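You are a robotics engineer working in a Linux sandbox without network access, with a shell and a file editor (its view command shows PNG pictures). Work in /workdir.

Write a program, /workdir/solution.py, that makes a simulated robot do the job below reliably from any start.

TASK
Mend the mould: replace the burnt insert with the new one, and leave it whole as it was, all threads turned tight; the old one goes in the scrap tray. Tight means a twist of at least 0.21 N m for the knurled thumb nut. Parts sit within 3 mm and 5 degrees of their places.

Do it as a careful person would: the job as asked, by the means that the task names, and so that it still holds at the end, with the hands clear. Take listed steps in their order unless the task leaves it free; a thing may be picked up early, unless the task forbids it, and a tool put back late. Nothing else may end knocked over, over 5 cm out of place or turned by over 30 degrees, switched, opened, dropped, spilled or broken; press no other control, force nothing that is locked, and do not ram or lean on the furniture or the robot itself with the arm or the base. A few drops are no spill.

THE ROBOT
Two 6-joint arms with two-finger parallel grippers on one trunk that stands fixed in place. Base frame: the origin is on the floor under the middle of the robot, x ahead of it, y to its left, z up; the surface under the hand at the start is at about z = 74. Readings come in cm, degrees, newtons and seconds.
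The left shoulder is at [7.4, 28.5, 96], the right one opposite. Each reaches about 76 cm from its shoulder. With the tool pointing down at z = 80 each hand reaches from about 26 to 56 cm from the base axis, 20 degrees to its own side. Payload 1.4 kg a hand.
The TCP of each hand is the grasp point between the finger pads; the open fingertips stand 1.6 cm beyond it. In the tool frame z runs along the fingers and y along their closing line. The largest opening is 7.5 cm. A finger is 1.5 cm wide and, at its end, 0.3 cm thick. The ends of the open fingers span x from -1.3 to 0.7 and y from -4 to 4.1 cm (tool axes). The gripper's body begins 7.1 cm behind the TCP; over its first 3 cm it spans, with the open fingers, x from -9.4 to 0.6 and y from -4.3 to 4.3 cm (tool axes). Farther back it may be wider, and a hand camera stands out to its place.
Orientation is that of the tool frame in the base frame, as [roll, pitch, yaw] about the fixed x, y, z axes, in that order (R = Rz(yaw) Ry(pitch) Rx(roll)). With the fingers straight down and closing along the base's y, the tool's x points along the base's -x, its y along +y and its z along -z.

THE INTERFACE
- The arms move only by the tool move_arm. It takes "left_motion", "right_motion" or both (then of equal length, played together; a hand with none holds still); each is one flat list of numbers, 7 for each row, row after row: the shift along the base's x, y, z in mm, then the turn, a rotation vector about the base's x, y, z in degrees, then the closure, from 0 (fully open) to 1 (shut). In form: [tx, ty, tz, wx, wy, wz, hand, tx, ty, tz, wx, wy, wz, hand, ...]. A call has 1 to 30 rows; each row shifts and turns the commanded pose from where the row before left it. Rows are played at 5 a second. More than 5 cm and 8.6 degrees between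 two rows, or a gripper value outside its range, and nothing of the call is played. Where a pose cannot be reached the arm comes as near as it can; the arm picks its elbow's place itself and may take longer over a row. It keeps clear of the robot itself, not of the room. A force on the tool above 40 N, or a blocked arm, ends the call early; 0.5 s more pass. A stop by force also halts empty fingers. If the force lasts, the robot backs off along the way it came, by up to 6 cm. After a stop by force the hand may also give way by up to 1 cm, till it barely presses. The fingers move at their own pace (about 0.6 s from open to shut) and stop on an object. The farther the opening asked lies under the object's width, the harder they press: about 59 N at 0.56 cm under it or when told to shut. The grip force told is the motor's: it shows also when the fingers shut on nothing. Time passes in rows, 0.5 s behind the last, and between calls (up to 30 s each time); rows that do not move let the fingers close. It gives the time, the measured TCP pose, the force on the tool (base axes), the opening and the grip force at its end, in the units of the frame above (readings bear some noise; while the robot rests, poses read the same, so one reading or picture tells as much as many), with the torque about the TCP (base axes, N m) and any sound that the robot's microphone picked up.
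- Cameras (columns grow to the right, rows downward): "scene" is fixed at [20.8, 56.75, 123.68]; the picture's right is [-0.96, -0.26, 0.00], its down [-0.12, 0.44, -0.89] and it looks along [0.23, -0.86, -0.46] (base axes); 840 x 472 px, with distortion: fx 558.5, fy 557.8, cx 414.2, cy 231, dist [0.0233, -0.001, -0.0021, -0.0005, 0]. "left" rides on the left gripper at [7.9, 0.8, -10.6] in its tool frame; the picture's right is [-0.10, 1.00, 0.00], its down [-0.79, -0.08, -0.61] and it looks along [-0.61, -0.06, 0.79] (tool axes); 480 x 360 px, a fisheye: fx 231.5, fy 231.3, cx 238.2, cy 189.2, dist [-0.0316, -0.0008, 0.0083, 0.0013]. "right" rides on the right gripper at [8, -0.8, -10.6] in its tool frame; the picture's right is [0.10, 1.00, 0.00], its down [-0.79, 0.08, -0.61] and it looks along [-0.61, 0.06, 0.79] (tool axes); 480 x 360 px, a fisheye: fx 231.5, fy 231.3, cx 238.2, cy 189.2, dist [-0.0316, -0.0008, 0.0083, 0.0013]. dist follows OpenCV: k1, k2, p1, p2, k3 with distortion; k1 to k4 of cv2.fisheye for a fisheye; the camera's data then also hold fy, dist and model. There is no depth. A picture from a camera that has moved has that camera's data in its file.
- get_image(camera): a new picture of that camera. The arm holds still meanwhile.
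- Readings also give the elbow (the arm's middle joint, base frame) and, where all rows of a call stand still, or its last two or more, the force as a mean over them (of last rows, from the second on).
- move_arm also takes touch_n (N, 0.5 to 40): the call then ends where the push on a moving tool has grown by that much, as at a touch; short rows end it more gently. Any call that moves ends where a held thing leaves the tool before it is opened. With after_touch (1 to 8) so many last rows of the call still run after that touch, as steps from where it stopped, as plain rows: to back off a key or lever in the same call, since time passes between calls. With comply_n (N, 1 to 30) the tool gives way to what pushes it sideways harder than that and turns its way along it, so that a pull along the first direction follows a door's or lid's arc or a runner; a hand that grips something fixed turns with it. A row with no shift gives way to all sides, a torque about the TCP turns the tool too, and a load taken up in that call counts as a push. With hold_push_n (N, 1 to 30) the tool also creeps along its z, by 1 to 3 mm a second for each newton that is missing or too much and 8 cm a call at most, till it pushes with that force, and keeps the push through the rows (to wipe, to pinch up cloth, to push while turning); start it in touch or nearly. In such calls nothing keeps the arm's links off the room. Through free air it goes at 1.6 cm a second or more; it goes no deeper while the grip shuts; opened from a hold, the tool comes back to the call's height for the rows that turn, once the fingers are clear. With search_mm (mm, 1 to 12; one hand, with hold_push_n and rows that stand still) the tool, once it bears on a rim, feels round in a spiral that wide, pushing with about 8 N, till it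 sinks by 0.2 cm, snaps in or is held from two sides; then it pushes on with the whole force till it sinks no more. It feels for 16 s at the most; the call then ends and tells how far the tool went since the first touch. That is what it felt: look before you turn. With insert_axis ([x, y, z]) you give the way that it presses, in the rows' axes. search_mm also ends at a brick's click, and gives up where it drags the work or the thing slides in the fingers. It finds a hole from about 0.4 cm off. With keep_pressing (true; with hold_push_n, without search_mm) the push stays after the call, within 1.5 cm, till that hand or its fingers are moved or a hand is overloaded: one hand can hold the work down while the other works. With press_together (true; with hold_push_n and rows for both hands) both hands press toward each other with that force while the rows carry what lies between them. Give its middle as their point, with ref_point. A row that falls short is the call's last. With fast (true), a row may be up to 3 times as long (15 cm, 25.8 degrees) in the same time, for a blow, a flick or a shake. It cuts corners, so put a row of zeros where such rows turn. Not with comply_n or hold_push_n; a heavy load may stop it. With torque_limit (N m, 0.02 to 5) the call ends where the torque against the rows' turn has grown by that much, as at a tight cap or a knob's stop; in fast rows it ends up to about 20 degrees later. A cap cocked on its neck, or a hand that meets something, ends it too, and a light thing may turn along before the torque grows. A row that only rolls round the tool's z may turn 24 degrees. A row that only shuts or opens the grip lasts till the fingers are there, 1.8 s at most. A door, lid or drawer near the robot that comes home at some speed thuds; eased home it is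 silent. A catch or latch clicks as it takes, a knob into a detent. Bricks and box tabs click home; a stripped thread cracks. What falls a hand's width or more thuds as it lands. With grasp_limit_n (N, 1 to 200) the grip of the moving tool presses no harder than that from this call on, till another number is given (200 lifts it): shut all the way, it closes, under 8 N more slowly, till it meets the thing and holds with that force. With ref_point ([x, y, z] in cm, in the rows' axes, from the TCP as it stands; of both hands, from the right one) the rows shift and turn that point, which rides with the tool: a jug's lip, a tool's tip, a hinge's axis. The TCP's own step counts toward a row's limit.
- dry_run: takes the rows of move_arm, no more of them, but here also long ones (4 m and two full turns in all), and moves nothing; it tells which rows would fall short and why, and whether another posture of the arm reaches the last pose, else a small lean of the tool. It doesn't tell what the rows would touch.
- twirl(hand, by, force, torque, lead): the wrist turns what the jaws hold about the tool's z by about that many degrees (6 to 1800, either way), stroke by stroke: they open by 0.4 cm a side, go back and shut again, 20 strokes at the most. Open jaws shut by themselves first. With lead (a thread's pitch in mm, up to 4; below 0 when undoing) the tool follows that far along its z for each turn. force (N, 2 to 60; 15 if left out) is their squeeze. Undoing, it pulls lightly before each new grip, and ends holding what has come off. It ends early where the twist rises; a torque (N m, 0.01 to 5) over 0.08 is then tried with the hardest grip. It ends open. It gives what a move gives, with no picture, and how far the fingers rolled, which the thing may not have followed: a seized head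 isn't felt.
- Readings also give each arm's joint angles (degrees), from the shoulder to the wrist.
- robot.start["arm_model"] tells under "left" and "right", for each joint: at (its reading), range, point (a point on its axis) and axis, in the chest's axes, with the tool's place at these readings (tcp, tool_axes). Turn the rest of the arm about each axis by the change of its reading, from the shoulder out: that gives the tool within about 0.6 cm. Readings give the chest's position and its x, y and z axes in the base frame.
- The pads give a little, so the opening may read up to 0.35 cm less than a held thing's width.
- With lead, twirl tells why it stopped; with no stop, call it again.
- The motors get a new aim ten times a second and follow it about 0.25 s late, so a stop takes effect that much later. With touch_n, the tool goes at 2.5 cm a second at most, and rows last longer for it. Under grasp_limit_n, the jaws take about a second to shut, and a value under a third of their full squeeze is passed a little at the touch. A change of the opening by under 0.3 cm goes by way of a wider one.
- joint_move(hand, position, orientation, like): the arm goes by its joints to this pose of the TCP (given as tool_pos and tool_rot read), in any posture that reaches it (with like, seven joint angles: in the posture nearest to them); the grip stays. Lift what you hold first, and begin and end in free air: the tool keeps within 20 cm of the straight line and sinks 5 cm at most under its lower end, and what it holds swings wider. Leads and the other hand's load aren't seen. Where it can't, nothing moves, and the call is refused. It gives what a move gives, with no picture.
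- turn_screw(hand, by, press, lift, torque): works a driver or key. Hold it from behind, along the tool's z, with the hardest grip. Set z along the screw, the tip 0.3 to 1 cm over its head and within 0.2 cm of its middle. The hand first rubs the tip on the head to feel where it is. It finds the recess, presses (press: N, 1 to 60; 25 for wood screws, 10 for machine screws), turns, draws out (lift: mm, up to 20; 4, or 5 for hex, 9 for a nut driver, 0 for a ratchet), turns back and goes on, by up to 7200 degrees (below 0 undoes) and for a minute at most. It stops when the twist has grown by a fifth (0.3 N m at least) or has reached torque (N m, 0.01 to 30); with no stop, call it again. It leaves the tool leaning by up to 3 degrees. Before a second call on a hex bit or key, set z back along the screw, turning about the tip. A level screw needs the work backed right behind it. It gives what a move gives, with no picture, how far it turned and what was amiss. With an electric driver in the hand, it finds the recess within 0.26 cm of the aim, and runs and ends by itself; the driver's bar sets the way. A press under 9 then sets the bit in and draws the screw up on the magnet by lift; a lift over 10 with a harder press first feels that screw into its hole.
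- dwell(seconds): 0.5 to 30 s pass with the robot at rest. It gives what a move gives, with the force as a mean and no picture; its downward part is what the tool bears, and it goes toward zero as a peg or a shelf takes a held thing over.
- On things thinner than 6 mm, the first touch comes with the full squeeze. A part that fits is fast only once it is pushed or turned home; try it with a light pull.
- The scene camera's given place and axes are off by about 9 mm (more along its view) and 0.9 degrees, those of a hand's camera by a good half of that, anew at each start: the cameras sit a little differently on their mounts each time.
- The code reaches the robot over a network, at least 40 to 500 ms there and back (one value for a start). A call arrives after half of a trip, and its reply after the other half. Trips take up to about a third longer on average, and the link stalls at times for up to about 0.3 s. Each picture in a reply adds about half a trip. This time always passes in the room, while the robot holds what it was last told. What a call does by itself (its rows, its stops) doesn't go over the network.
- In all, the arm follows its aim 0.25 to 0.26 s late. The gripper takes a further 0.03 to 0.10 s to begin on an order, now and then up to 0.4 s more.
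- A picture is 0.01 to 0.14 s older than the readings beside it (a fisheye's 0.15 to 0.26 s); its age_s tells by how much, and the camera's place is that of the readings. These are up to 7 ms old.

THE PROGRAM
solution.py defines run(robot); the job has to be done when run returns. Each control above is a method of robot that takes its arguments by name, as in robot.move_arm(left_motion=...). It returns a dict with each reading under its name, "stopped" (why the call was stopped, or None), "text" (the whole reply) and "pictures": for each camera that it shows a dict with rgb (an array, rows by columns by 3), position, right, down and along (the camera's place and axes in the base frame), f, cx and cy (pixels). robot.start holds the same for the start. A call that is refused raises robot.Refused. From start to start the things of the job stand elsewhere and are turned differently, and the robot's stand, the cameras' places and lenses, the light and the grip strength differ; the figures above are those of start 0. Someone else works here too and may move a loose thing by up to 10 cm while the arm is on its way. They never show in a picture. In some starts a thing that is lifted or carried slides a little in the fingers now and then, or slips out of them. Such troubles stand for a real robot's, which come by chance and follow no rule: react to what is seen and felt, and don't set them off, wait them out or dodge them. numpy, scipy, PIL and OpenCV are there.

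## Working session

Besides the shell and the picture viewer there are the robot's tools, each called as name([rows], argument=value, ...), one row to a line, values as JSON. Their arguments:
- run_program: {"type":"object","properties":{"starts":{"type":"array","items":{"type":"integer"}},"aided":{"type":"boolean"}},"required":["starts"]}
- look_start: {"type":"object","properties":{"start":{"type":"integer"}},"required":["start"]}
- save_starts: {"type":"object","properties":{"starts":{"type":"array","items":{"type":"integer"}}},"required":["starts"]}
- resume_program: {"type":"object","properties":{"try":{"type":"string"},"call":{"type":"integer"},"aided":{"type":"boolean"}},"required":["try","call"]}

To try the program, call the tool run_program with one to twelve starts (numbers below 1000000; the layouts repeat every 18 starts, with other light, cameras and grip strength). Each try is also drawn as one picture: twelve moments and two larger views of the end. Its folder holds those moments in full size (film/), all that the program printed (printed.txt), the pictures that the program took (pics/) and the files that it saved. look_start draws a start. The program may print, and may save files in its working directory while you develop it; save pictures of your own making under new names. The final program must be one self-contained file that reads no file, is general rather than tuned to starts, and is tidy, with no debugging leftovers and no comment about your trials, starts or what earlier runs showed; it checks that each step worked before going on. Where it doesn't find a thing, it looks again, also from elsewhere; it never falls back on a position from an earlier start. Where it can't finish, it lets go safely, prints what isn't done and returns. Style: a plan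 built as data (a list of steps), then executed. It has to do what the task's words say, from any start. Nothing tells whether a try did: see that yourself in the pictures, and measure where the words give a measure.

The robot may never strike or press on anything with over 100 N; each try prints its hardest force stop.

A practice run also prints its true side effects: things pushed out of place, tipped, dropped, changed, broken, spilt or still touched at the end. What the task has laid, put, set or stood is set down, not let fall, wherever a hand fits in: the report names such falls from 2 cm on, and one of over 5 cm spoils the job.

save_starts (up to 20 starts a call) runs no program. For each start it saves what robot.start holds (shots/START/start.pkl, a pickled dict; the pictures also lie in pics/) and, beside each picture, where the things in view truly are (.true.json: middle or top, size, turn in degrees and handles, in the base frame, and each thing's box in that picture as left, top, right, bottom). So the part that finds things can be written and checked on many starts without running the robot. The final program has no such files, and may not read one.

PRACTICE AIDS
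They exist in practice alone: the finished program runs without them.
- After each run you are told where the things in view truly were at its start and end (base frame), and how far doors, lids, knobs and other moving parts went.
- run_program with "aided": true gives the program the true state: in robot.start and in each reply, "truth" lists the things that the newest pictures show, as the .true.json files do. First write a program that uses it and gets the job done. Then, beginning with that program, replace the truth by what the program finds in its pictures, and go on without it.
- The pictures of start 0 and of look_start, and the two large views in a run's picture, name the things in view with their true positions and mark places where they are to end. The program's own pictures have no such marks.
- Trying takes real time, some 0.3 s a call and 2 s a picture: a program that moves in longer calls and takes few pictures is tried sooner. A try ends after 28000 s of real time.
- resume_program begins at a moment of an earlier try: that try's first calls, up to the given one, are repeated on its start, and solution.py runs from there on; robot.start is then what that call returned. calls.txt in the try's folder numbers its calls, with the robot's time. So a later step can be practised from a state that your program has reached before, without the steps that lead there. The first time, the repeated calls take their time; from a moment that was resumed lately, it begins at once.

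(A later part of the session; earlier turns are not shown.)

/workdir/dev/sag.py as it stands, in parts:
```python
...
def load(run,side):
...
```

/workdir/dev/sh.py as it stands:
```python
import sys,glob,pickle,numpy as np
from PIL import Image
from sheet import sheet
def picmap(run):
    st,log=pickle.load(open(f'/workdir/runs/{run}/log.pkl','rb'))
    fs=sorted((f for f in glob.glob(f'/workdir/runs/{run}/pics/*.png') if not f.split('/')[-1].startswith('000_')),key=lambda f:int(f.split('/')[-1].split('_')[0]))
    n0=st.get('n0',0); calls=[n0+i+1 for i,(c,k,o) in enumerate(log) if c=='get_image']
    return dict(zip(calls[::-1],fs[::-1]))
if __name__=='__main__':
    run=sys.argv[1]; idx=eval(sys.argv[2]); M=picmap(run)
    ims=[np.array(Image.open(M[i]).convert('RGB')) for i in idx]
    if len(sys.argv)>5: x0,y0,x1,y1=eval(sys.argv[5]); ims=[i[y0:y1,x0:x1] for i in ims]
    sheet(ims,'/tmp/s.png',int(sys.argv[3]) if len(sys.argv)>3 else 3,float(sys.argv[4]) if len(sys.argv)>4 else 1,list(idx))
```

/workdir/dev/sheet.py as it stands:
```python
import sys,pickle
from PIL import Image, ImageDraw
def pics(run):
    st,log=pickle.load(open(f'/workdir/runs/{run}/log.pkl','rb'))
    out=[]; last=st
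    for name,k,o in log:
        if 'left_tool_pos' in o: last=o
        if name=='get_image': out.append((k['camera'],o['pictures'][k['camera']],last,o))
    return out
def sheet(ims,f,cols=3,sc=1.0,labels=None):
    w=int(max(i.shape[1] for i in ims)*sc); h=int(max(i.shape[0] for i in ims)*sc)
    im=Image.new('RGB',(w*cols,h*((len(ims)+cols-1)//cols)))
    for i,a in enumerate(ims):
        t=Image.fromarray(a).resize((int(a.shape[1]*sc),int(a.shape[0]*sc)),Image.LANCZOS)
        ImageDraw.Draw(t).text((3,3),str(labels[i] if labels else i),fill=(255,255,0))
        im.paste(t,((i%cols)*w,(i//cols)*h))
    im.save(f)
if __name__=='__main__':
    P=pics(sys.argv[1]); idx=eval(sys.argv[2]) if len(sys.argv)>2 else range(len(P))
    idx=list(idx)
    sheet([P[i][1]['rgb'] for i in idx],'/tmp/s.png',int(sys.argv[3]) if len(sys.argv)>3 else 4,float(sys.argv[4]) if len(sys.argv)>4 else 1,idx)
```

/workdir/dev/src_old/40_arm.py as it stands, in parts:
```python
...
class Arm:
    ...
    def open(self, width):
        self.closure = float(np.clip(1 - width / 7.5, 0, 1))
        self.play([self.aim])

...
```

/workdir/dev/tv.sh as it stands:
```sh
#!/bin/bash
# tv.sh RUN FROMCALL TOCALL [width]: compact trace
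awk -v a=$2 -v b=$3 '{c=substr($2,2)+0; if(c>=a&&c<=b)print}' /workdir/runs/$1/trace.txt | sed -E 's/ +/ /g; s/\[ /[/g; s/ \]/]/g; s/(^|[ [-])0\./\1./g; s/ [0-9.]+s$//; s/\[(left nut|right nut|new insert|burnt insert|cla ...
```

```bash
cd /workdir/dev; grep -n "TROUBLE\|STEP\|!!" ../runs/013_start116/trace.txt | cut -c1-160; ./tv.sh 013_start116 215 300 215
```

```text
1:   0.0 c0 STEP 0 find the mould, the new insert and the tray
16:  63.5 c37 STEP 1 take off the right nut
62: 231.8 c95 STEP 2 take off the left nut
116: 428.4 c166 STEP 3 lift off the clamp bar
131: 460.9 c181 STEP 4 put the burnt insert in the scrap tray
164: 566.5 c217 STEP 5 fit the new insert
170: 584.0 c221   TROUBLE the new insert has been moved
184: 620.7 c232     !! ['stopped in row 26 (right hand): the held thing left the tool; the commanded pose is now the measured one']
185: 620.7 c232   TROUBLE the new insert slipped out of the fingers
209: 679.2 c257 STEP 6 put the clamp bar back
222: 710.2 c269     !! ['stopped in row 14 (right hand): the held thing left the tool; the commanded pose is now the measured one']
223: 710.2 c269   TROUBLE the clamp bar slipped out of the fingers
257: 761.4 c294 STEP 7 screw the left nut tight
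259: 761.4 c294 TROUBLE no hand can move the left nut from where it is
262: 761.4 c294 TROUBLE no hand can move the left nut from where it is
265: 761.4 c294 TROUBLE no hand can move the left nut from where it is
268: 761.4 c294 TROUBLE no hand can move the left nut from where it is
271: 761.4 c294 TROUBLE no hand can move the left nut from where it is
274: 761.4 c294 TROUBLE no hand can move the left nut from where it is
c215 lower -> [0] .07 off [-.09 -.04 .07 -.26 -.08 -.13] F [4.8 -1.4 -.8]
c217 look l [54.93 15.35 80.85] yaw 13 tilt 19 None [. . . . . .]
c217 locate -> True burnt insert:0.93/41 [T [56.8, 14.5, 76.4] yaw 100.0 tilt 0 est-true [.14 -.12 -.21] lean .5]
c217 STEP 5 fit the new insert
c217 route -> new insert right cost 2.9 direct False from [43.07 -33.64 77.99] yaw -23 tilt 8 to [44. -34.02 78.01] yaw -90 tilt 8
c217 approach new insert
c221 locate -> True new insert:0.78/56 new insert:0.54/15 [T [36.6, -29.4, 76.0] yaw 62.0 tilt 0 est-true [.09 .03 -.17] lean .1]
c221 look r [43.19 -33.61 81.47] yaw -23 tilt 8 .94/233 [.03 -.03 .04 -.01 -.03 -.11]
c221 locate -> True new insert:0.78/56 new insert:0.78/56 new insert:0.54/15 [T [36.6, -29.4, 76.0] yaw 62.0 tilt 0 est-true [.09 .03 -.17] lean .1]
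c221 TROUBLE the new insert has been moved
c221 recover 
c222 route -> new insert right cost 3.4 direct False from [37.43 -29.35 77.84] yaw -25 tilt 8 to [40. -33.98 78.01] yaw 90 tilt 8
c222 approach new insert
c225 look r [37.49 -29.38 80.72] yaw -25 tilt 7 .93/270 [.06 . -.05 .11 . -.06]
c225 locate -> True new insert:0.86/55 [T [36.6, -29.4, 76.0] yaw 62.0 tilt 0 est-true [.14 .02 -.1] lean .2]
c226 settle -> miss [.04 -.03 .09 -.23 -.19 .05] lead [.02 -.02 .04 -.11 -.09 .02]
c227 look r [37.45 -29.31 81.01] yaw -25 tilt 8 .92/272 [.02 .01 -.01 -.05 -.06 .04]
c227 locate -> True new insert:0.95/61 [T [36.6, -29.4, 76.0] yaw 62.0 tilt 0 est-true [.12 .04 -.07] lean .2]
c228 approach -> miss [-.02 .01 -. -.02 -.09 -.04]
c229 clasp -> w 3.16 45.4N [T [36.6, -29.3, 76.0] yaw 62.0 tilt 0 est-true [.12 -.06 -.07] lean .2]
c231 look r [37.42 -29.29 80.41] yaw -25 tilt 8 .91/265 [-.04 .04 -.03 -.05 .08 .1] hold True [. .03 .02 .04 -.07 .2] [T [36.6, -29.3, 78.4] yaw 62.0 tilt 0 est-true [.09 .03 -.02] lean .1]
c231 lift -> True [T [36.6, -29.3, 78.4] yaw 62.0 tilt 0 est-true [.09 .03 -.02] lean .1]
c231 set_down new insert [40. -34. 74.] yaw -90 tilt -0
c232 !! ['stopped in row 26 (right hand): the held thing left the tool; the commanded pose is now the measured one']
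c232 TROUBLE the new insert slipped out of the fingers
c232 recover 
c235 locate -> True new insert:0.91/41 new insert:0.00/0 [T [39.1, -32.9, 76.0] yaw 153.0 tilt 0 est-true [.08 .11 -.] lean .1]
c235 look r [44.12 -12.19 96.27] yaw 20 tilt 8 .91/422 [-.02 -.06 .02 .05 .07 -.05]
c235 route -> new insert right cost 3.6 direct True from [40.25 -32.23 78.05] yaw -114 tilt -4 to [43.84 -11.65 80.06] yaw 3 tilt -4
c235 approach new insert
c238 look r [40.19 -32.17 81.59] yaw -114 tilt -4 None [. . . . . .]
c238 locate -> True new insert:0.95/53 [T [39.1, -32.9, 76.0] yaw 153.0 tilt 0 est-true [.11 -.12 -.31] lean .2]
c241 settle -> miss [.03 -.02 -.05 .03 -.11 -.04] lead [.02 .09 -.02 -.12 -.05 .]
c242 look r [40.27 -32.43 80.99] yaw -115 tilt -4 None [. . . . . .]
c242 locate -> True new insert:0.95/53 [T [39.1, -32.9, 76.0] yaw 153.0 tilt 0 est-true [.1 -.03 -.23] lean .1]
c243 approach -> miss [-.08 -.02 .02 -.01 .09 -.09]
c244 clasp -> w 3.17 56.0N [T [39.2, -32.9, 76.0] yaw 153.0 tilt 0 est-true [-. -.03 -.23] lean .1]
c246 look r [40.27 -32.46 80.31] yaw -115 tilt -4 None [. . . . . .] hold True [-.03 .02 -.05 -.04 -.08 .32] [T [39.1, -33.1, 78.4] yaw 152.0 tilt 0 est-true [.06 -. -.09] lean .4]
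c246 lift -> True [T [39.1, -33.1, 78.4] yaw 152.0 tilt 0 est-true [.06 -. -.09] lean .4]
c246 seat new insert
c248 look r [44.13 -11.71 84.16] yaw 3 tilt -3 .92/351 [.17 .04 -.07 -.12 -.28 .03] hold True [.02 .03 -.03 . .03 -.31] [T [44.7, -12.0, 82.3] yaw -90.0 tilt 0 est-true [.06 -.03 -.11] lean .6]
c250 settle -> miss [-.05 .07 .13 -.06 .1 .13] lead [-.1 .07 .04 -.06 .15 .08]
c251 look r [43.86 -11.77 82.34] yaw 3 tilt -4 .96/337 [.02 -. -.05 -.1 -.08 .03] hold True [-.01 -. .01 .09 -.02 -.07] [T [44.4, -12.1, 80.5] yaw -90.0 tilt 0 est-true [.08 .02 -.14] lean .2]
c254 lower -> [2.] -.16 off [.05 .05 -.16 -.15 -.2 .19] F [-1. -.6 -1.7]
c255 look r [43.88 -11.65 79.85] yaw 3 tilt -4 .96/317 [.06 -.01 .04 .07 -.07 -.12] hold True [. . -. -.08 .04 -.06] [T [44.4, -12.0, 78.0] yaw -90.0 tilt 0 est-true [.11 .04 -.12] lean .2]
c255 seated -> True [.11 .05 -.12 -. -.23 .12]
c257 look r [43.7 -11.75 82.67] yaw 3 tilt -4 .96/324 [-.07 .05 -.01 .07 .08 .12]
c257 measure_rise -> [.01 . .04 -.36 -.13 -.16] new insert:0.96/48 [T [44.4, -12.0, 78.0] yaw -90.0 tilt 0 est-true [.11 .04 -.12] lean .2]
c257 STEP 6 put the clamp bar back
c257 route -> clamp bar right cost .1 direct True from [26.13 -11.73 77.68] yaw 93 tilt 8 to [47.41 -11.75 82.04] yaw 93 tilt 8
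c257 approach clamp bar
c260 look r [26.4 -12.11 80.9] yaw 93 tilt 7 .92/246 [.02 -.16 -.08 -.06 .04 .08]
c260 locate -> True clamp bar:0.88/91 [T [26.2, -11.5, 76.0] yaw -90.0 tilt 0 est-true [.1 -. -.02] lean .1]
c263 settle -> miss [.14 .01 .06 .07 -.2 .01] lead [.1 .1 .12 .13 -.1 -.06]
c264 look r [26.12 -12.22 80.95] yaw 93 tilt 8 .94/246 [.06 .05 .05 .1 -.02 -.14]
c264 locate -> True clamp bar:0.87/85 [T [26.2, -11.5, 76.0] yaw -90.0 tilt 0 est-true [.1 .02 -.02] lean .1]
c265 approach -> miss [-.14 -.02 -.1 .05 .35 -.16]
c266 clasp -> w 1.19 46.1N [T [26.3, -11.5, 76.0] yaw -90.0 tilt 0 est-true [-. .02 -.02] lean .1]
c268 look r [26.25 -12.17 80.17] yaw 93 tilt 8 .92/228 [-.04 .03 -.03 .05 .07 .12] hold True [-.05 .03 . -.15 -.16 .17] [T [26.2, -11.4, 78.3] yaw -90.0 tilt 0 est-true [.12 .06 .02] lean .2]
c268 lift -> True [T [26.2, -11.4, 78.3] yaw -90.0 tilt 0 est-true [.12 .06 .02] lean .2]
c268 seat clamp bar
c269 !! ['stopped in row 14 (right hand): the held thing left the tool; the commanded pose is now the measured one']
c269 TROUBLE the clamp bar slipped out of the fingers
c269 recover 
c272 locate -> True clamp bar:0.96/88 [T [38.3, -11.9, 76.0] yaw -90.0 tilt 0 est-true [.08 .07 -.03] lean .1]
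c272 look r [43.93 -11.82 95.85] yaw 20 tilt 8 .90/468 [-.1 .11 -.02 .03 .11 .26]
c272 route -> clamp bar right cost .0 direct True from [38.29 -12.02 77.74] yaw 93 tilt 8 to [47.41 -11.75 82.04] yaw 93 tilt 8
c272 approach clamp bar
c275 locate -> False right nut:0.00/0 
c275 measure_rise -> None right nut:0.00/0 
c275 look r [38.5 -12.14 81.49] yaw 93 tilt 8 .95/354 [-.09 .02 .05 -.17 -.01 .28] right nut:0.00/0
c275 locate -> True clamp bar:0.86/90 [T [38.3, -11.9, 76.0] yaw -90.0 tilt 0 est-true [.02 .09 -.11] lean .2]
c276 settle -> miss [-.03 . -.14 -.15 -.17 .22] lead [-.02 . -.07 -.07 -.08 .11]
c277 measure_rise -> None right nut:0.00/0 
c277 look r [38.31 -12.01 81.03] yaw 92 tilt 8 .94/332 [.06 -.01 .02 .13 -.07 -.21] right nut:0.00/0
c277 locate -> True clamp bar:0.88/92 [T [38.3, -11.9, 76.0] yaw -90.0 tilt 0 est-true [.03 .07 -.05] lean .1]
c278 approach -> miss [.08 .15 -.09 .08 -.13 -.02]
c279 clasp -> w 1.17 43.7N [T [38.2, -11.9, 76.0] yaw -90.0 tilt 0 est-true [.13 .07 -.05] lean .1]
c281 locate -> False right nut:0.00/0 
c281 measure_rise -> None right nut:0.00/0 
c281 look r [38.23 -12.1 80.18] yaw 93 tilt 8 .93/336 [-.02 -.01 -.04 .02 .06 -.02] hold True [-.04 .03 -. .01 -.09 .25] [T [38.3, -11.8, 78.3] yaw -90.0 tilt 0 est-true [-.01 .05 -.] lean .1] right nut:0.00/0
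c281 lift -> True [T [38.3, -11.8, 78.3] yaw -90.0 tilt 0 est-true [-.01 .05 -.] lean .1]
c281 seat clamp bar
c283 locate -> True right nut:0.59/36 [T [31.5, -25.0, 75.5] yaw -161.0 tilt 90 est-true [.66 .39 -.43] lean .1]
c283 look r [47.33 -11.61 86.22] yaw 93 tilt 8 .89/267 [-.09 .12 .03 -.14 .11 .25] hold True [.02 -.01 -.02 .12 .15 -.05] [T [47.4, -11.8, 84.3] yaw -90.0 tilt 1 est-true [.02 .09 .06] lean .7]
c285 settle -> miss [.05 -. .14 -.01 -.05 .06] lead [-.04 -.03 -.13 -.08 .09 -.03]
c286 look r [47.43 -11.97 84.32] yaw 93 tilt 8 .86/246 [.02 -.06 -.07 -.04 -.07 -.09] hold True [.05 -.02 -.12 -.03 .45 -.07] [T [47.5, -12.1, 82.5] yaw -90.0 tilt 0 est-true [-. -.01 .07] lean .5]
c287 lower -> [1.85] 1.67 off [.06 -.08 1.67 -.16 -.2 -.11] F [2.2 .3 -3.9]
c288 look r [47.46 -11.9 83.71] yaw 93 tilt 8 .85/247 [-.01 .03 .02 -.01 .17 .13] hold True [.53 -.02 -.33 .13 -.37 -.06] [T [47.5, -12.1, 81.8] yaw -90.0 tilt 0 est-true [.05 -.53 .4] lean .3]
c288 seated -> False [.08 -.62 1.93 .21 -.15 .07]
c291 lower -> [1.02] .35 off [-.03 -.28 .35 -.44 -.01 -.09] F [.3 -2.4 .8]
c291 wiggle -> (0.45,) [-.03 -.28 .35 -.44 -.01 -.09]
c292 look r [47.44 -11.73 82.17] yaw 93 tilt 8 .86/250 [.09 -.2 .06 -.06 .03 -.16] hold True [-.21 .04 .36 -.19 -1.27 .2] [T [47.5, -11.9, 80.3] yaw -91.0 tilt 0 est-true [. -.35 .04] lean .8]
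c292 seated -> True [. -.22 .07 .76 .3 -.42]
c294 look r [47.49 -11.65 85.05] yaw 92 tilt 7 .85/262 [.06 .03 -.02 -.01 -. -.01]
c294 measure_rise -> [-.02 .09 .03 -.14 .45 -.32] clamp bar:0.84/81 [T [47.5, -11.9, 80.3] yaw -91.0 tilt 0 est-true [. -.35 .04] lean .8]
c294 STEP 7 screw the left nut tight
c294 swing_for -> right tilt 10 -40..110
c294 TROUBLE no hand can move the left nut from where it is
c294 recover 
c294 swing_for -> right tilt 10 -40..110
c294 TROUBLE no hand can move the left nut from where it is
c294 recover 
c294 swing_for -> right tilt 10 -40..110
c294 TROUBLE no hand can move the left nut from where it is
c294 recover 
c294 swing_for -> right tilt 10 -40..110
c294 TROUBLE no hand can move the left nut from where it is
c294 recover 
c294 swing_for -> right tilt 10 -40..110
c294 TROUBLE no hand can move the left nut from where it is
c294 recover 
c294 swing_for -> right tilt 10 -40..110
c294 TROUBLE no hand can move the left nut from where it is
c294 recover 
```

```bash
cd /workdir/dev; cat > truthpath.py <<'E'
import pickle,sys
run=sys.argv[1]; a,b=int(sys.argv[2]),int(sys.argv[3])
start,log=pickle.load(open(f'/workdir/runs/{run}/log.pkl','rb'))
last={}
for i,(c,k,r) in enumerate(log,1):
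    if a<=i<=b and r.get('truth'):
        cur=sorted((t['name'],tuple(t['centre']),t['yaw'],t['tilt']) for t in r['truth'] if len(sys.argv)<5 or sys.argv[4] in t['name'])
        new=[x for x in cur if x not in last]
        if new: print(i,c,new)
        for x in cur: last[x]=1
E
python3 truthpath.py 013_start116 250 294 nut; ls ../runs/013_start116; ls ../runs/013_start116/pics | tail -5; cat ../runs/013_start116/printed.txt | tail
```

```text
250 move_arm [('knurled thumb nut', (33.7, -23.9, 75.0), -52.0, 0), ('knurled thumb nut', (37.1, 7.9, 75.0), 4.0, 0)]
269 move_arm [('knurled thumb nut', (31.5, -25.0, 75.5), -161.0, 90)]
calls.txt
film
film.png
log.pkl
pics
printed.txt
solution.py
states.pkl
trace.txt
views.pkl
337_right.png
341_right.json
341_right.png
343_right.json
343_right.png
Trying to fit the new insert: the new insert has been moved.
Trying to fit the new insert: the new insert slipped out of the fingers.
Trying to put the clamp bar back: the clamp bar slipped out of the fingers.
Trying to screw the left nut tight: no hand can move the left nut from where it is.
Trying to screw the left nut tight: no hand can move the left nut from where it is.
Trying to screw the left nut tight: no hand can move the left nut from where it is.
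Trying to screw the left nut tight: no hand can move the left nut from where it is.
Trying to screw the left nut tight: no hand can move the left nut from where it is.
Trying to screw the left nut tight: no hand can move the left nut from where it is.
FAILED at screw the left nut tight
```

```bash
cd /workdir/dev; python3 sh.py 013_start116 "[268,272,283,294]" 2 1.3
```

```text
(no output)
```

View /tmp/s.png

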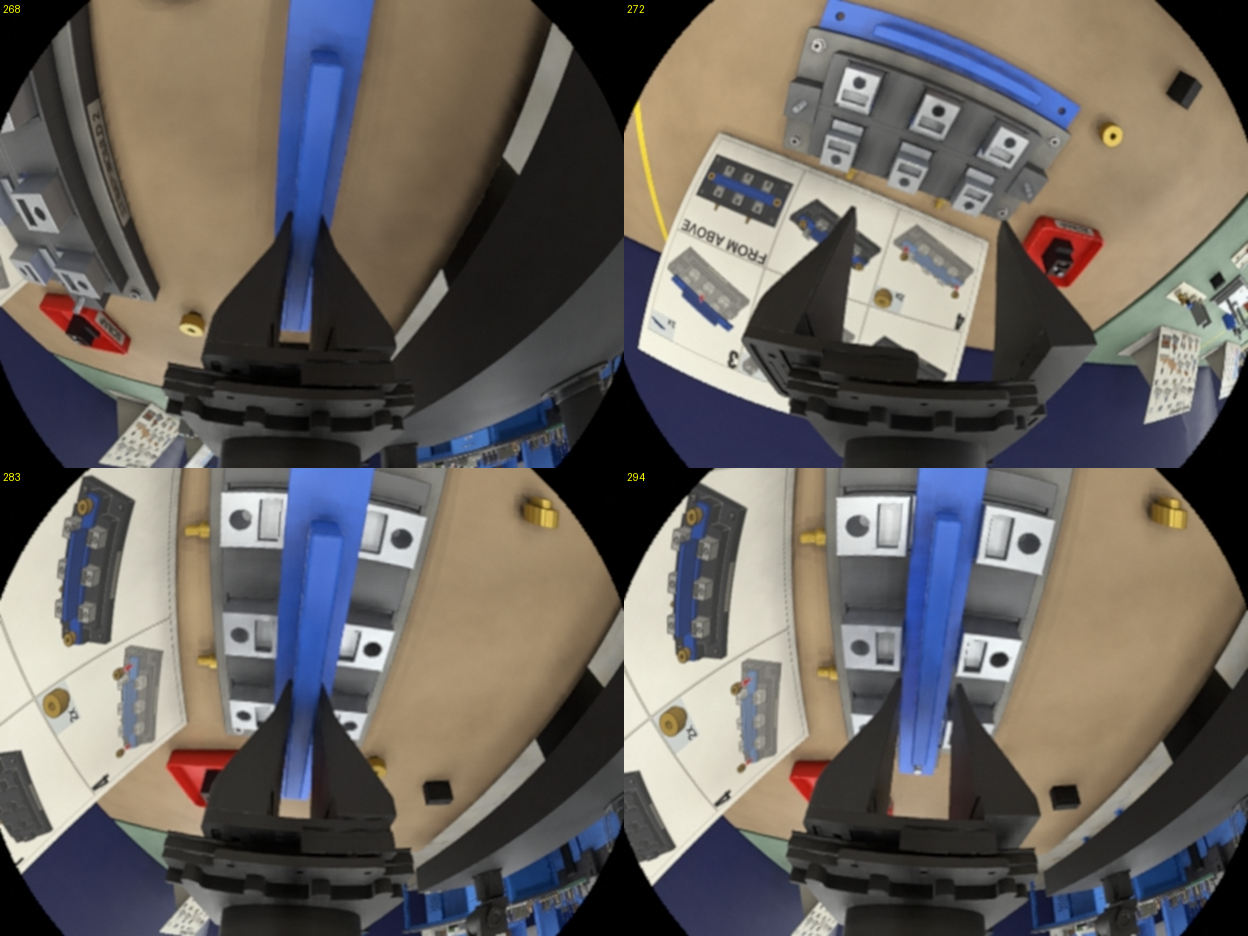

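```bash
cd /workdir/dev; for r in ../runs/013_*; do echo "== $r"; grep "TROUBLE\|!!" $r/trace.txt | cut -c1-150 | awk '{$1="";print}' | uniq -f1 -c | head -14; done
```

```text
== ../runs/013_start109
      1  c234 !! ['stopped in row 13 (right hand): the held thing left the tool; the commanded pose is now the measured one']
      1  c234 TROUBLE the clamp bar slipped out of the fingers
      1  c243 TROUBLE the clamp bar has been moved
      1  c413 TROUBLE the clamp bar does not go into its place
== ../runs/013_start110
== ../runs/013_start112
      1  c192 TROUBLE the new insert has been moved
      1  c281 TROUBLE the left nut has left its stud
== ../runs/013_start113
== ../runs/013_start114
      1  c210 !! ['stopped in row 13 (right hand): the force on the tool passed its limit at 112 N (the readings are from after the stop); the comma
      1  c210 TROUBLE the right arm stopped in row 13 (right hand): the force on the tool passed its limit at 112 N (the readings are from after the s
      1  c211 !! ['stopped in row 4 (right hand): the held thing left the tool; the commanded pose is now the measured one']
      1  c211 TROUBLE the new insert slipped out of the fingers
      1  c212 !! ['right hand out of reach, approached as far as the arm can: row 5 (row 5: joint 4 at its end (1 is at the shoulder); short by 0.9
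      1  c212 TROUBLE the right arm could not reach its goal
      6  c235 TROUBLE the fingers met something on the way down to the clamp bar
== ../runs/013_start116
      1  c221 TROUBLE the new insert has been moved
      1  c232 !! ['stopped in row 26 (right hand): the held thing left the tool; the commanded pose is now the measured one']
      1  c232 TROUBLE the new insert slipped out of the fingers
      1  c269 !! ['stopped in row 14 (right hand): the held thing left the tool; the commanded pose is now the measured one']
      1  c269 TROUBLE the clamp bar slipped out of the fingers
      6  c294 TROUBLE no hand can move the left nut from where it is
== ../runs/013_start117
      1  c246 !! ['stopped in row 13 (right hand): the held thing left the tool; the commanded pose is now the measured one']
      1  c246 TROUBLE the clamp bar slipped out of the fingers
== ../runs/013_start119
      1  c300 TROUBLE the clamp bar does not sit in its place
== ../runs/013_start120
== ../runs/013_start121
      1  c217 TROUBLE the new insert does not sit in its place
      5  c221 TROUBLE no hand can move the new insert from where it is
== ../runs/013_start122
== ../runs/013_start125
```

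```bash
cd /workdir/dev; ./tv.sh 013_start121 200 222 215; echo; ./tv.sh 013_start112 262 300 215
```

```text
c200 look r [33.91 -2.06 81.02] yaw 139 tilt 8 .93/115 [.07 -.08 -.07 -.09 -. .13]
c200 locate -> True new insert:0.89/49 [T [33.0, -1.9, 76.0] yaw 51.0 tilt 0 est-true [-.05 -.04 -.03] lean .1]
c201 approach -> miss [.07 .04 .01 .15 -.05 -.1]
c202 clasp -> w 3.2 50.4N [T [33.0, -2.0, 76.0] yaw 51.0 tilt 0 est-true [-.05 .06 -.03] lean .1]
c204 look r [33.64 -1.94 80.34] yaw 139 tilt 8 .95/129 [-.09 .01 -.02 .06 .17 .04] hold True [.05 .01 .01 -.42 -.25 .09] [T [32.8, -1.9, 78.3] yaw 51.0 tilt 0 est-true [-.16 .04 -.01] lean 1.1]
c204 lift -> True [T [32.8, -1.9, 78.3] yaw 51.0 tilt 0 est-true [-.16 .04 -.01] lean 1.1]
c204 seat new insert
c207 look r [43.78 -1.53 84.02] yaw -1 tilt 8 .97/342 [-.1 -.01 -.1 -.14 .07 .21] hold True [.03 .01 . .64 -.05 -.16] [T [44.2, -1.7, 82.1] yaw -89.0 tilt 0 est-true [.15 -. -.14] lean .4]
c210 settle -> miss [-.01 .02 -.01 .01 -.05 -.] lead [-.02 -.05 .09 -.07 .04 .08]
c211 look r [43.92 -1.94 82.58] yaw -2 tilt 8 .95/344 [.08 -.08 -.03 .01 .02 -.17] hold True [.01 -. .01 -.01 .08 .09] [T [44.3, -2.1, 80.7] yaw -90.0 tilt 1 est-true [.18 -. -.19] lean .1]
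c214 lower -> [2.] -.14 off [.18 -.01 -.14 -.11 -.24 -.05] F [.6 .4 -1.2]
c215 measure_rise -> [.04 -.02 2.36 -.01 -2.13 .35] burnt insert:0.81/13 
c215 look r [44.04 -1.86 79.93] yaw -2 tilt 8 .97/333 [.04 -.03 -. -.06 -.01 .04] hold True [.01 -.01 -.03 .1 -.1 -.02] [T [44.5, -2.0, 78.0] yaw -90.0 tilt 0 est-true [.1 -.03 -.12] lean .4] burnt insert:0.81/13
c215 seated -> True [.21 -.05 -.12 -.28 -.34 -.]
c217 look r [43.92 -1.94 82.71] yaw -2 tilt 8 .91/340 [-. -. .04 .07 -.04 -.02]
c217 TROUBLE the new insert does not sit in its place
c217 recover 
c221 locate -> True new insert:0.00/0 new insert:0.94/16 [T [50.6, -9.5, 78.0] yaw 90.0 tilt 0 est-true [20.02 -8.3 -2.] lean .0]
c221 look r [44.03 -11.83 95.51] yaw 20 tilt 7 .88/434 [-.03 .08 -.03 -.03 .09 .22]
c221 TROUBLE no hand can move the new insert from where it is
c221 recover 
c221 TROUBLE no hand can move the new insert from where it is
c221 recover 
c221 TROUBLE no hand can move the new insert from where it is
c221 recover 
c221 TROUBLE no hand can move the new insert from where it is
c221 recover 
c221 TROUBLE no hand can move the new insert from where it is
c221 recover 

c262 settle -> miss [.04 -.03 -.02 .15 .13 -.05] lead [.02 -.02 -.01 .07 .06 -.03]
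c263 look l [37.88 13.58 79.46] yaw 81 tilt 10 .86/78 [.02 -.1 -.02 .02 -.07 -.08]
c263 locate -> True left nut:0.98/60 [T [39.2, 13.8, 75.0] yaw -55.0 tilt 0 est-true [-.01 .03 .04] lean .1]
c264 approach -> miss [-.1 .05 -.06 -.05 .06 -.01]
c265 clasp -> w 2.72 56.4N [T [39.3, 13.8, 75.1] yaw -56.0 tilt 0 est-true [-.11 .03 -.06] lean .1]
c267 look l [37.84 13.76 78.68] yaw 81 tilt 10 None [. . . . . .] hold True [-.01 -.03 -. -.17 .02 .03] [T [39.1, 13.8, 77.4] yaw -56.0 tilt 0 est-true [.08 .16 .03] lean .3]
c267 lift -> True [T [39.1, 13.8, 77.4] yaw -56.0 tilt 0 est-true [.08 .16 .03] lean .3]
c270 measure_rise -> None right nut:0.00/0 
c270 look l [46.86 6.58 85.64] yaw -125 tilt 10 .81/271 [.03 .01 . -.05 -.06 .08] hold True [-.05 -.01 .51 .21 .94 -.04] [T [47.6, 5.9, 84.1] yaw 98.0 tilt 2 est-true [-.12 -.2 -.21] lean 1.4] right nut:0.00/0
c272 locate -> False right nut:0.00/0 
c272 measure_rise -> None right nut:0.00/0 
c272 look l [46.03 6.22 85.07] yaw -26 tilt 10 .82/321 [-.11 -.09 .05 -.11 .13 -.3] hold True [-.27 -.01 .22 .07 -6.02 -.01] [T [47.1, 5.5, 83.5] yaw -163.0 tilt 2 est-true [.4 -.12 -.35] lean 4.7] right nut:0.00/0
c272 seat left nut
c274 measure_rise -> None right nut:0.00/0 
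c274 look l [46.26 5.82 84.56] yaw 74 tilt 5 .84/223 [-.02 -.01 -.03 .18 .28 .03] hold True [-.01 . -.05 -.09 .01 .01] [T [47.2, 5.5, 83.0] yaw -63.0 tilt 2 est-true [.13 .33 -.34] lean 1.0] right nut:0.00/0
c275 settle -> miss [.01 .03 -.09 -.05 -.11 .21] lead [. .01 -.05 -.02 -.06 .1]
c276 measure_rise -> None right nut:0.00/0 
c276 look l [46.36 5.73 83.85] yaw 75 tilt 5 .84/221 [-.01 .01 .05 -.06 -.05 .07] hold True [.01 -.01 -. .14 -. -.01] [T [47.3, 5.4, 82.3] yaw -63.0 tilt 3 est-true [.15 .3 -.36] lean .1] right nut:0.00/0
c278 lower -> [.29] -.08 off [-.07 -.04 -.08 -.14 -.37 .04] F [.6 -.6 2.3]
c279 measure_rise -> None right nut:0.00/0 
c279 look l [46.32 5.8 82.78] yaw 75 tilt 5 .87/222 [.02 .07 -. -.02 .09 .04] hold True [-.01 -. .02 . .04 .] [T [47.3, 5.5, 81.2] yaw -63.0 tilt 3 est-true [.11 .28 -.35] lean .3] right nut:0.00/0
c279 seated -> True [-.05 .04 -.1 -.19 -.27 .08]
c280 play -> lag [-.58 .07 -.42 .21 1.37 -.54] yaw -125 z 82.68 F [2.4 -.2 2.8] T .02 w 2.71
c281 measure_rise -> None right nut:0.00/0 
c281 look l [47.37 6.9 82.78] yaw -124 tilt 4 .86/278 [.04 .11 .05 .11 -.02 .42] hold True [.33 -.02 -.23 -.16 6.42 .03] [T [48.2, 6.3, 81.2] yaw 98.0 tilt 3 est-true [-.09 -.11 -.15] lean 7.0] right nut:0.00/0
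c281 TROUBLE the left nut has left its stud
c281 recover 
c281 set_down left nut [38. 14. 74.] yaw -109 tilt -0
c283 locate -> False right nut:0.00/0 
c283 measure_rise -> None right nut:0.00/0 
c283 look l [38.26 14.26 81.57] yaw -110 tilt 11 .83/346 [-.07 -.17 .17 -.14 .15 -.2] hold True [-. .02 -. .09 -.01 -.02] [T [39.3, 13.9, 80.0] yaw 113.0 tilt 3 est-true [.01 -.2 -.12] lean .2] right nut:0.00/0
c285 lower -> [0] -.10 off [. . -.1 .06 -.21 .22] F [.4 .2 2.5]
c287 measure_rise -> None right nut:0.00/0 
c287 look l [38.06 14.59 79.4] yaw -109 tilt 11 .87/241 [.02 .08 -.02 -.01 .15 -.02] right nut:0.00/0
c287 locate -> True left nut:0.84/51 [T [39.3, 14.1, 75.0] yaw 114.0 tilt 0 est-true [-.03 -.11 .03] lean .1]
c287 swing_for -> left tilt 10 -128..72
c287 route -> left nut left cost 4.1 direct True from [38.1 14.4 76.24] yaw -109 tilt 10 to [46.51 6.01 82.1] yaw 75 tilt 10
c287 approach left nut
c290 measure_rise -> None right nut:0.00/0 
c290 look l [38.29 14.42 79.92] yaw -109 tilt 11 .84/229 [.02 .04 .03 . -.05 .26] right nut:0.00/0
c290 locate -> True left nut:0.87/53 [T [39.3, 14.1, 75.0] yaw 114.0 tilt 0 est-true [-.04 -.14 .03] lean .1]
c291 settle -> miss [.07 -.02 .13 -.08 -.06 .] lead [.03 -.01 .06 -.04 -.03 .]
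c292 measure_rise -> None right nut:0.00/0 
c292 look l [38.03 14.38 79.31] yaw -109 tilt 10 .85/242 [. -.01 -. . .02 -.06] right nut:0.00/0
c292 locate -> True left nut:0.84/51 [T [39.3, 14.1, 75.0] yaw 114.0 tilt 0 est-true [-.03 -.1 .04] lean .1]
c293 approach -> miss [.03 -.02 .07 -.12 .05 .05]
c294 clasp -> w 2.73 56.9N [T [39.3, 14.1, 75.1] yaw 114.0 tilt 0 est-true [-.03 -.1 -.06] lean .1]
c296 locate -> False right nut:0.00/0 
c296 measure_rise -> None right nut:0.00/0 
c296 look l [38. 14.38 78.67] yaw -109 tilt 10 .84/287 [-.03 -.09 -.04 -.09 -.01 -.18] hold True [-.01 -.04 .01 -.25 -.13 .05] [T [39.1, 14.1, 77.5] yaw 114.0 tilt 0 est-true [.01 -.14 -.06] lean .5] right nut:0.00/
c296 lift -> True [T [39.1, 14.1, 77.5] yaw 114.0 tilt 0 est-true [.01 -.14 -.06] lean .5]
c298 measure_rise -> None right nut:0.00/0 
c298 look l [46.8 6.57 85.49] yaw -125 tilt 10 .81/263 [.01 -.02 .02 -.16 -.1 .05] hold True [-.05 -.02 .02 .44 .32 -.08] [T [47.5, 5.9, 84.3] yaw 98.0 tilt 0 est-true [-.04 -.12 -.05] lean .4] right nut:0.00/0
c300 locate -> False right nut:0.00/0 
c300 measure_rise -> None right nut:0.00/0 
c300 look l [46.14 6.32 85.23] yaw -26 tilt 10 .83/329 [-. -.02 .05 .01 .06 -.04] hold True [.07 .02 -.04 .07 -.35 -.03] [T [47.2, 5.7, 84.1] yaw -163.0 tilt 0 est-true [.1 -.04 -.08] lean .4] right nut:0.00/0
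c300 seat left nut
```

```bash
cd /workdir/dev; ./tv.sh 013_start109 226 300 215 | grep -v "^c[0-9]* settle" | head -70
```

```text
c227 look r [30.29 -17.99 81.15] yaw 90 tilt 7 .96/424 [.01 -.08 .03 -.01 -.1 -.06]
c227 locate -> True clamp bar:0.91/95 [T [30.1, -19.2, 76.0] yaw -90.0 tilt 0 est-true [-.03 .04 -.04] lean .2]
c231 look r [30.08 -18.3 80.9] yaw 90 tilt 8 .97/422 [-.03 .05 -.04 .05 -.03 .09]
c231 locate -> True clamp bar:0.91/86 [T [30.1, -19.2, 76.0] yaw -90.0 tilt 0 est-true [-.01 .05 -.] lean .2]
c232 approach -> miss [.08 .01 .02 .25 -.12 -.19]
c233 clasp -> w 1.2 43.5N [T [30.1, -19.2, 76.0] yaw -90.0 tilt 0 est-true [-.01 .05 -.] lean .2]
c234 !! ['stopped in row 13 (right hand): the held thing left the tool; the commanded pose is now the measured one']
c234 TROUBLE the clamp bar slipped out of the fingers
c234 recover 
c238 measure_rise -> None clamp bar:0.00/0 
c238 look r [43.8 -11.87 96.1] yaw 21 tilt 8 .94/491 [-.14 .11 .03 .09 .11 .25] clamp bar:0.00/0
c240 locate -> True clamp bar:0.86/95 [T [30.2, -19.1, 76.0] yaw -90.0 tilt 0 est-true [-.01 -.01 .02] lean .1]
c240 look r [34.32 -8.37 95.82] yaw 15 tilt -5 .94/409 [.09 -.11 -.01 -.05 -.09 -.04]
c240 route -> clamp bar right cost .0 direct True from [30.17 -18.27 77.79] yaw 90 tilt 8 to [47.51 -11.26 82.04] yaw 90 tilt 8
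c240 approach clamp bar
c243 locate -> True clamp bar:0.79/45 [T [35.5, -17.3, 76.0] yaw -87.0 tilt 0 est-true [.35 -6.92 -.05] lean .0]
c243 look r [30.34 -18.28 81.26] yaw 90 tilt 8 .97/428 [-. -.03 .02 -.1 -.09 .14]
c243 locate -> True clamp bar:0.75/43 clamp bar:0.79/45 [T [35.5, -17.3, 76.0] yaw -87.0 tilt 0 est-true [.35 -6.92 -.05] lean .0]
c243 TROUBLE the clamp bar has been moved
c243 recover 
c244 route -> clamp bar right cost .0 direct True from [35.8 -23.41 77.72] yaw 92 tilt 8 to [47.51 -11.26 82.04] yaw 90 tilt 8
c244 approach clamp bar
c247 look r [35.6 -23.4 81.02] yaw 92 tilt 8 .98/337 [-.01 .09 -.02 .04 .01 .06]
c247 locate -> True clamp bar:0.70/65 clamp bar:0.70/65 [T [35.5, -17.3, 76.0] yaw -87.0 tilt 0 est-true [.32 -6.64 -.] lean .1]
c249 look r [35.88 -23.15 80.94] yaw 92 tilt 8 .98/336 [.02 -.05 .01 -.02 .01 -.04]
c249 locate -> True clamp bar:0.69/64 clamp bar:0.69/64 [T [35.5, -17.3, 76.0] yaw -87.0 tilt 0 est-true [.31 -6.61 -.03] lean .1]
c250 approach -> miss [.02 .06 -. . -.17 -.09]
c251 clasp -> w 1.17 43.9N [T [35.5, -17.3, 76.0] yaw -87.0 tilt 0 est-true [.31 -6.61 -.03] lean .1]
c253 look r [35.95 -23.42 80.23] yaw 93 tilt 7 .97/375 [-.03 -.05 -.07 -.07 .07 -.06] hold True [-.3 .03 .14 -.25 .54 .01] [T [35.6, -17.6, 78.3] yaw -87.0 tilt 1 est-true [.35 -6.24 .04] lean 1.4]
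c253 lift -> True [T [35.6, -17.6, 78.3] yaw -87.0 tilt 1 est-true [.35 -6.24 .04] lean 1.4]
c253 seat clamp bar
c255 look r [47.58 -12.27 85.99] yaw 90 tilt 7 .90/258 [-.05 -.15 .04 -.2 .22 -.08] hold True [-.12 . -.02 -.1 -1.07 .04] [T [47.6, -6.4, 84.1] yaw -90.0 tilt 1 est-true [-.02 -6.14 .04] lean .6]
c259 locate -> True burnt insert:0.70/26 burnt insert:0.53/24 [T [43.6, 13.5, 76.4] yaw -39.0 tilt 0 est-true [30.35 -30.13 -.38] lean .1]
c259 look r [47.51 -11.79 84.33] yaw 90 tilt 7 .85/245 [.04 .17 .01 .22 -.41 .16] hold True [.07 -.02 -.08 .21 1.72 -.29] [T [47.5, -5.9, 82.4] yaw -90.0 tilt 1 est-true [.01 -6.2 .14] lean 2.1]
c261 look r [47.48 -11.81 84.37] yaw 89 tilt 9 .86/254 [-.03 -.04 -.05 .03 .25 -.04] hold True [-. .01 .03 .11 -.11 .05] [T [47.5, -5.9, 82.6] yaw -90.0 tilt 1 est-true [-.05 -6.16 -.02] lean .2]
c262 lower -> [1.85] 1.67 off [-.04 .04 1.67 -.19 -.23 -.14] F [.8 -.7 -1.]
c263 look r [47.58 -11.88 83.79] yaw 89 tilt 9 .86/246 [.11 -.17 .06 .06 .06 -.15] hold True [.51 .01 -.24 -.59 -1.15 .32] [T [47.6, -6.0, 82.0] yaw -91.0 tilt 1 est-true [-.03 -6.7 .16] lean 1.1]
c263 seated -> False [.05 -.67 1.89 1.02 .45 -.51]
c264 wiggle -> (0.45,) [-.11 .24 1.97 .55 .24 .09]
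c265 look r [47.36 -10.83 83.89] yaw 90 tilt 8 .84/245 [-.05 .11 .01 -.05 -.09 .13] hold True [-.01 -.02 .03 .16 -.06 -.2] [T [47.3, -4.9, 82.1] yaw -90.0 tilt 1 est-true [.06 -6.76 .13] lean .6]
c265 seated -> False [-.14 .36 1.96 .55 -.03 .4]
c266 wiggle -> (0.7,) [-.02 .35 1.9 .85 .06 .09]
c267 look r [47.46 -10.77 83.82] yaw 90 tilt 9 .86/254 [-.02 .08 -.01 .09 .08 .07] hold True [.01 .01 .03 .09 -.17 .08] [T [47.4, -4.9, 82.1] yaw -90.0 tilt 1 est-true [.04 -6.7 .03] lean 1.1]
c267 seated -> False [-.06 .44 1.86 1.11 .05 .07]
c268 wiggle -> (0.55,) [-.09 .47 1.88 1. .25 .1]
c269 look r [47.45 -10.79 83.82] yaw 90 tilt 9 .84/244 [.02 -.06 -.02 .05 -.05 -.15] hold True [-.59 .01 .15 -.12 -.44 -.05] [T [47.4, -4.9, 82.1] yaw -90.0 tilt 1 est-true [.03 -6.13 -.03] lean 1.5]
c269 seated -> False [-.08 1.02 1.8 1.49 .3 .02]
c273 look r [47.47 -11.73 84.31] yaw 90 tilt 7 .85/243 [-.03 -.01 -.01 -.25 -.01 .11] hold True [. -. .03 .1 -.04 .15] [T [47.4, -5.9, 82.3] yaw -90.0 tilt 1 est-true [.06 -6.13 .2] lean .4]
c274 lower -> [1.85] 2.11 off [.16 -.05 2.11 .1 -.38 -.13] F [2.7 .8 -.9]
c275 look r [47.71 -11.5 84.18] yaw 90 tilt 7 .86/239 [.09 -.14 -. -.11 .06 -.05] hold True [-. .01 -.02 -.23 -.09 -.12] [T [47.7, -5.6, 82.2] yaw -90.0 tilt 1 est-true [.01 -6.19 .19] lean .1]
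c275 seated -> False [.21 .21 2.12 .08 -.1 -.02]
c276 wiggle -> (0.45,) [-.17 .2 1.96 .39 .29 .]
c277 look r [47.32 -11.44 84.04] yaw 90 tilt 8 .86/251 [-.04 .09 .03 .22 -.01 -.03] hold True [.01 -.01 .02 .3 .13 .05] [T [47.3, -5.6, 82.2] yaw -90.0 tilt 1 est-true [. -6.11 .05] lean .5]
c277 seated -> False [-.2 .31 1.98 .48 -.01 -.11]
c278 wiggle -> (0.7,) [-.14 .27 1.93 .61 .3 .12]
c279 look r [47.36 -11.37 83.98] yaw 90 tilt 8 .82/243 [-.03 .11 -.01 .16 -.04 .03] hold True [-.02 . -.01 -.04 -.62 .1] [T [47.3, -5.5, 82.1] yaw -90.0 tilt 0 est-true [.03 -6.14 .1] lean 1.4]
c279 seated -> False [-.18 .41 1.93 1.4 .31 .05]
c280 wiggle -> (0.55,) [-.14 .41 1.97 1.19 .41 -.02]
c281 look r [47.41 -11.37 84.04] yaw 90 tilt 8 .84/246 [.01 -. .01 -.13 -.06 .16] hold True [.04 -. .02 .09 1.03 -.17] [T [47.3, -5.5, 82.2] yaw -90.0 tilt 0 est-true [.08 -6.14 .03] lean .2]
c281 seated -> False [-.13 .37 1.96 .03 .24 .29]
c284 look r [47.53 -11.75 84.44] yaw 90 tilt 7 .87/243 [-.04 -.01 -.07 -.16 .02 -.] hold True [.07 -.01 -.05 .03 1.66 -.29] [T [47.5, -5.9, 82.5] yaw -90.0 tilt 1 est-true [.01 -6.14 .16] lean 1.9]
c286 look r [47.45 -11.84 84.38] yaw 89 tilt 9 .87/257 [-.04 -.01 .02 -.04 -.36 -.12] hold True [-.92 .02 .27 .14 -.62 .2] [T [47.5, -5.9, 82.6] yaw -90.0 tilt 1 est-true [-.06 -5.25 -.09] lean .5]
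c289 look r [47.58 -12.75 84.65] yaw 89 tilt 9 .87/250 [.01 -.05 . .04 -.15 -.21] hold True [.11 -.01 -.01 .06 .9 -.11] [T [47.6, -6.8, 82.9] yaw -90.0 tilt 1 est-true [-.04 -5.35 -.14] lean .9]
c291 look r [47.62 -12.54 84.49] yaw 90 tilt 10 .87/251 [.03 .05 -. .03 .56 .32] hold True [.02 -. -.01 .09 -. .08] [T [47.5, -6.6, 82.8] yaw -90.0 tilt 1 est-true [.05 -5.33 -.17] lean .5]
c292 lower -> [1.85] 1.73 off [.05 -.22 1.73 -.1 -.08 -.3] F [1. 1.9 -.5]
c293 look r [47.41 -12.5 83.91] yaw 89 tilt 10 .85/246 [-.02 .04 .05 . .07 .07] hold True [-1.03 . .1 -.15 -1.21 .15] [T [47.4, -6.6, 82.2] yaw -90.0 tilt 1 est-true [-.01 -4.31 -.07] lean 1.1]
c293 seated -> False [-.11 1.13 1.86 1.11 .14 -.36]
c294 wiggle -> (0.45,) [-.2 .36 1.69 .82 .28 .17]
c295 look r [47.4 -13.24 83.75] yaw 90 tilt 9 .90/257 [.05 .02 -. .2 .03 -.06] hold True [-.03 -. . .17 .02 .01] [T [47.3, -7.3, 82.0] yaw -90.0 tilt 1 est-true [.06 -4.31 -.04] lean 1.0]
c295 seated -> False [-.14 .42 1.69 1. .14 .07]
```

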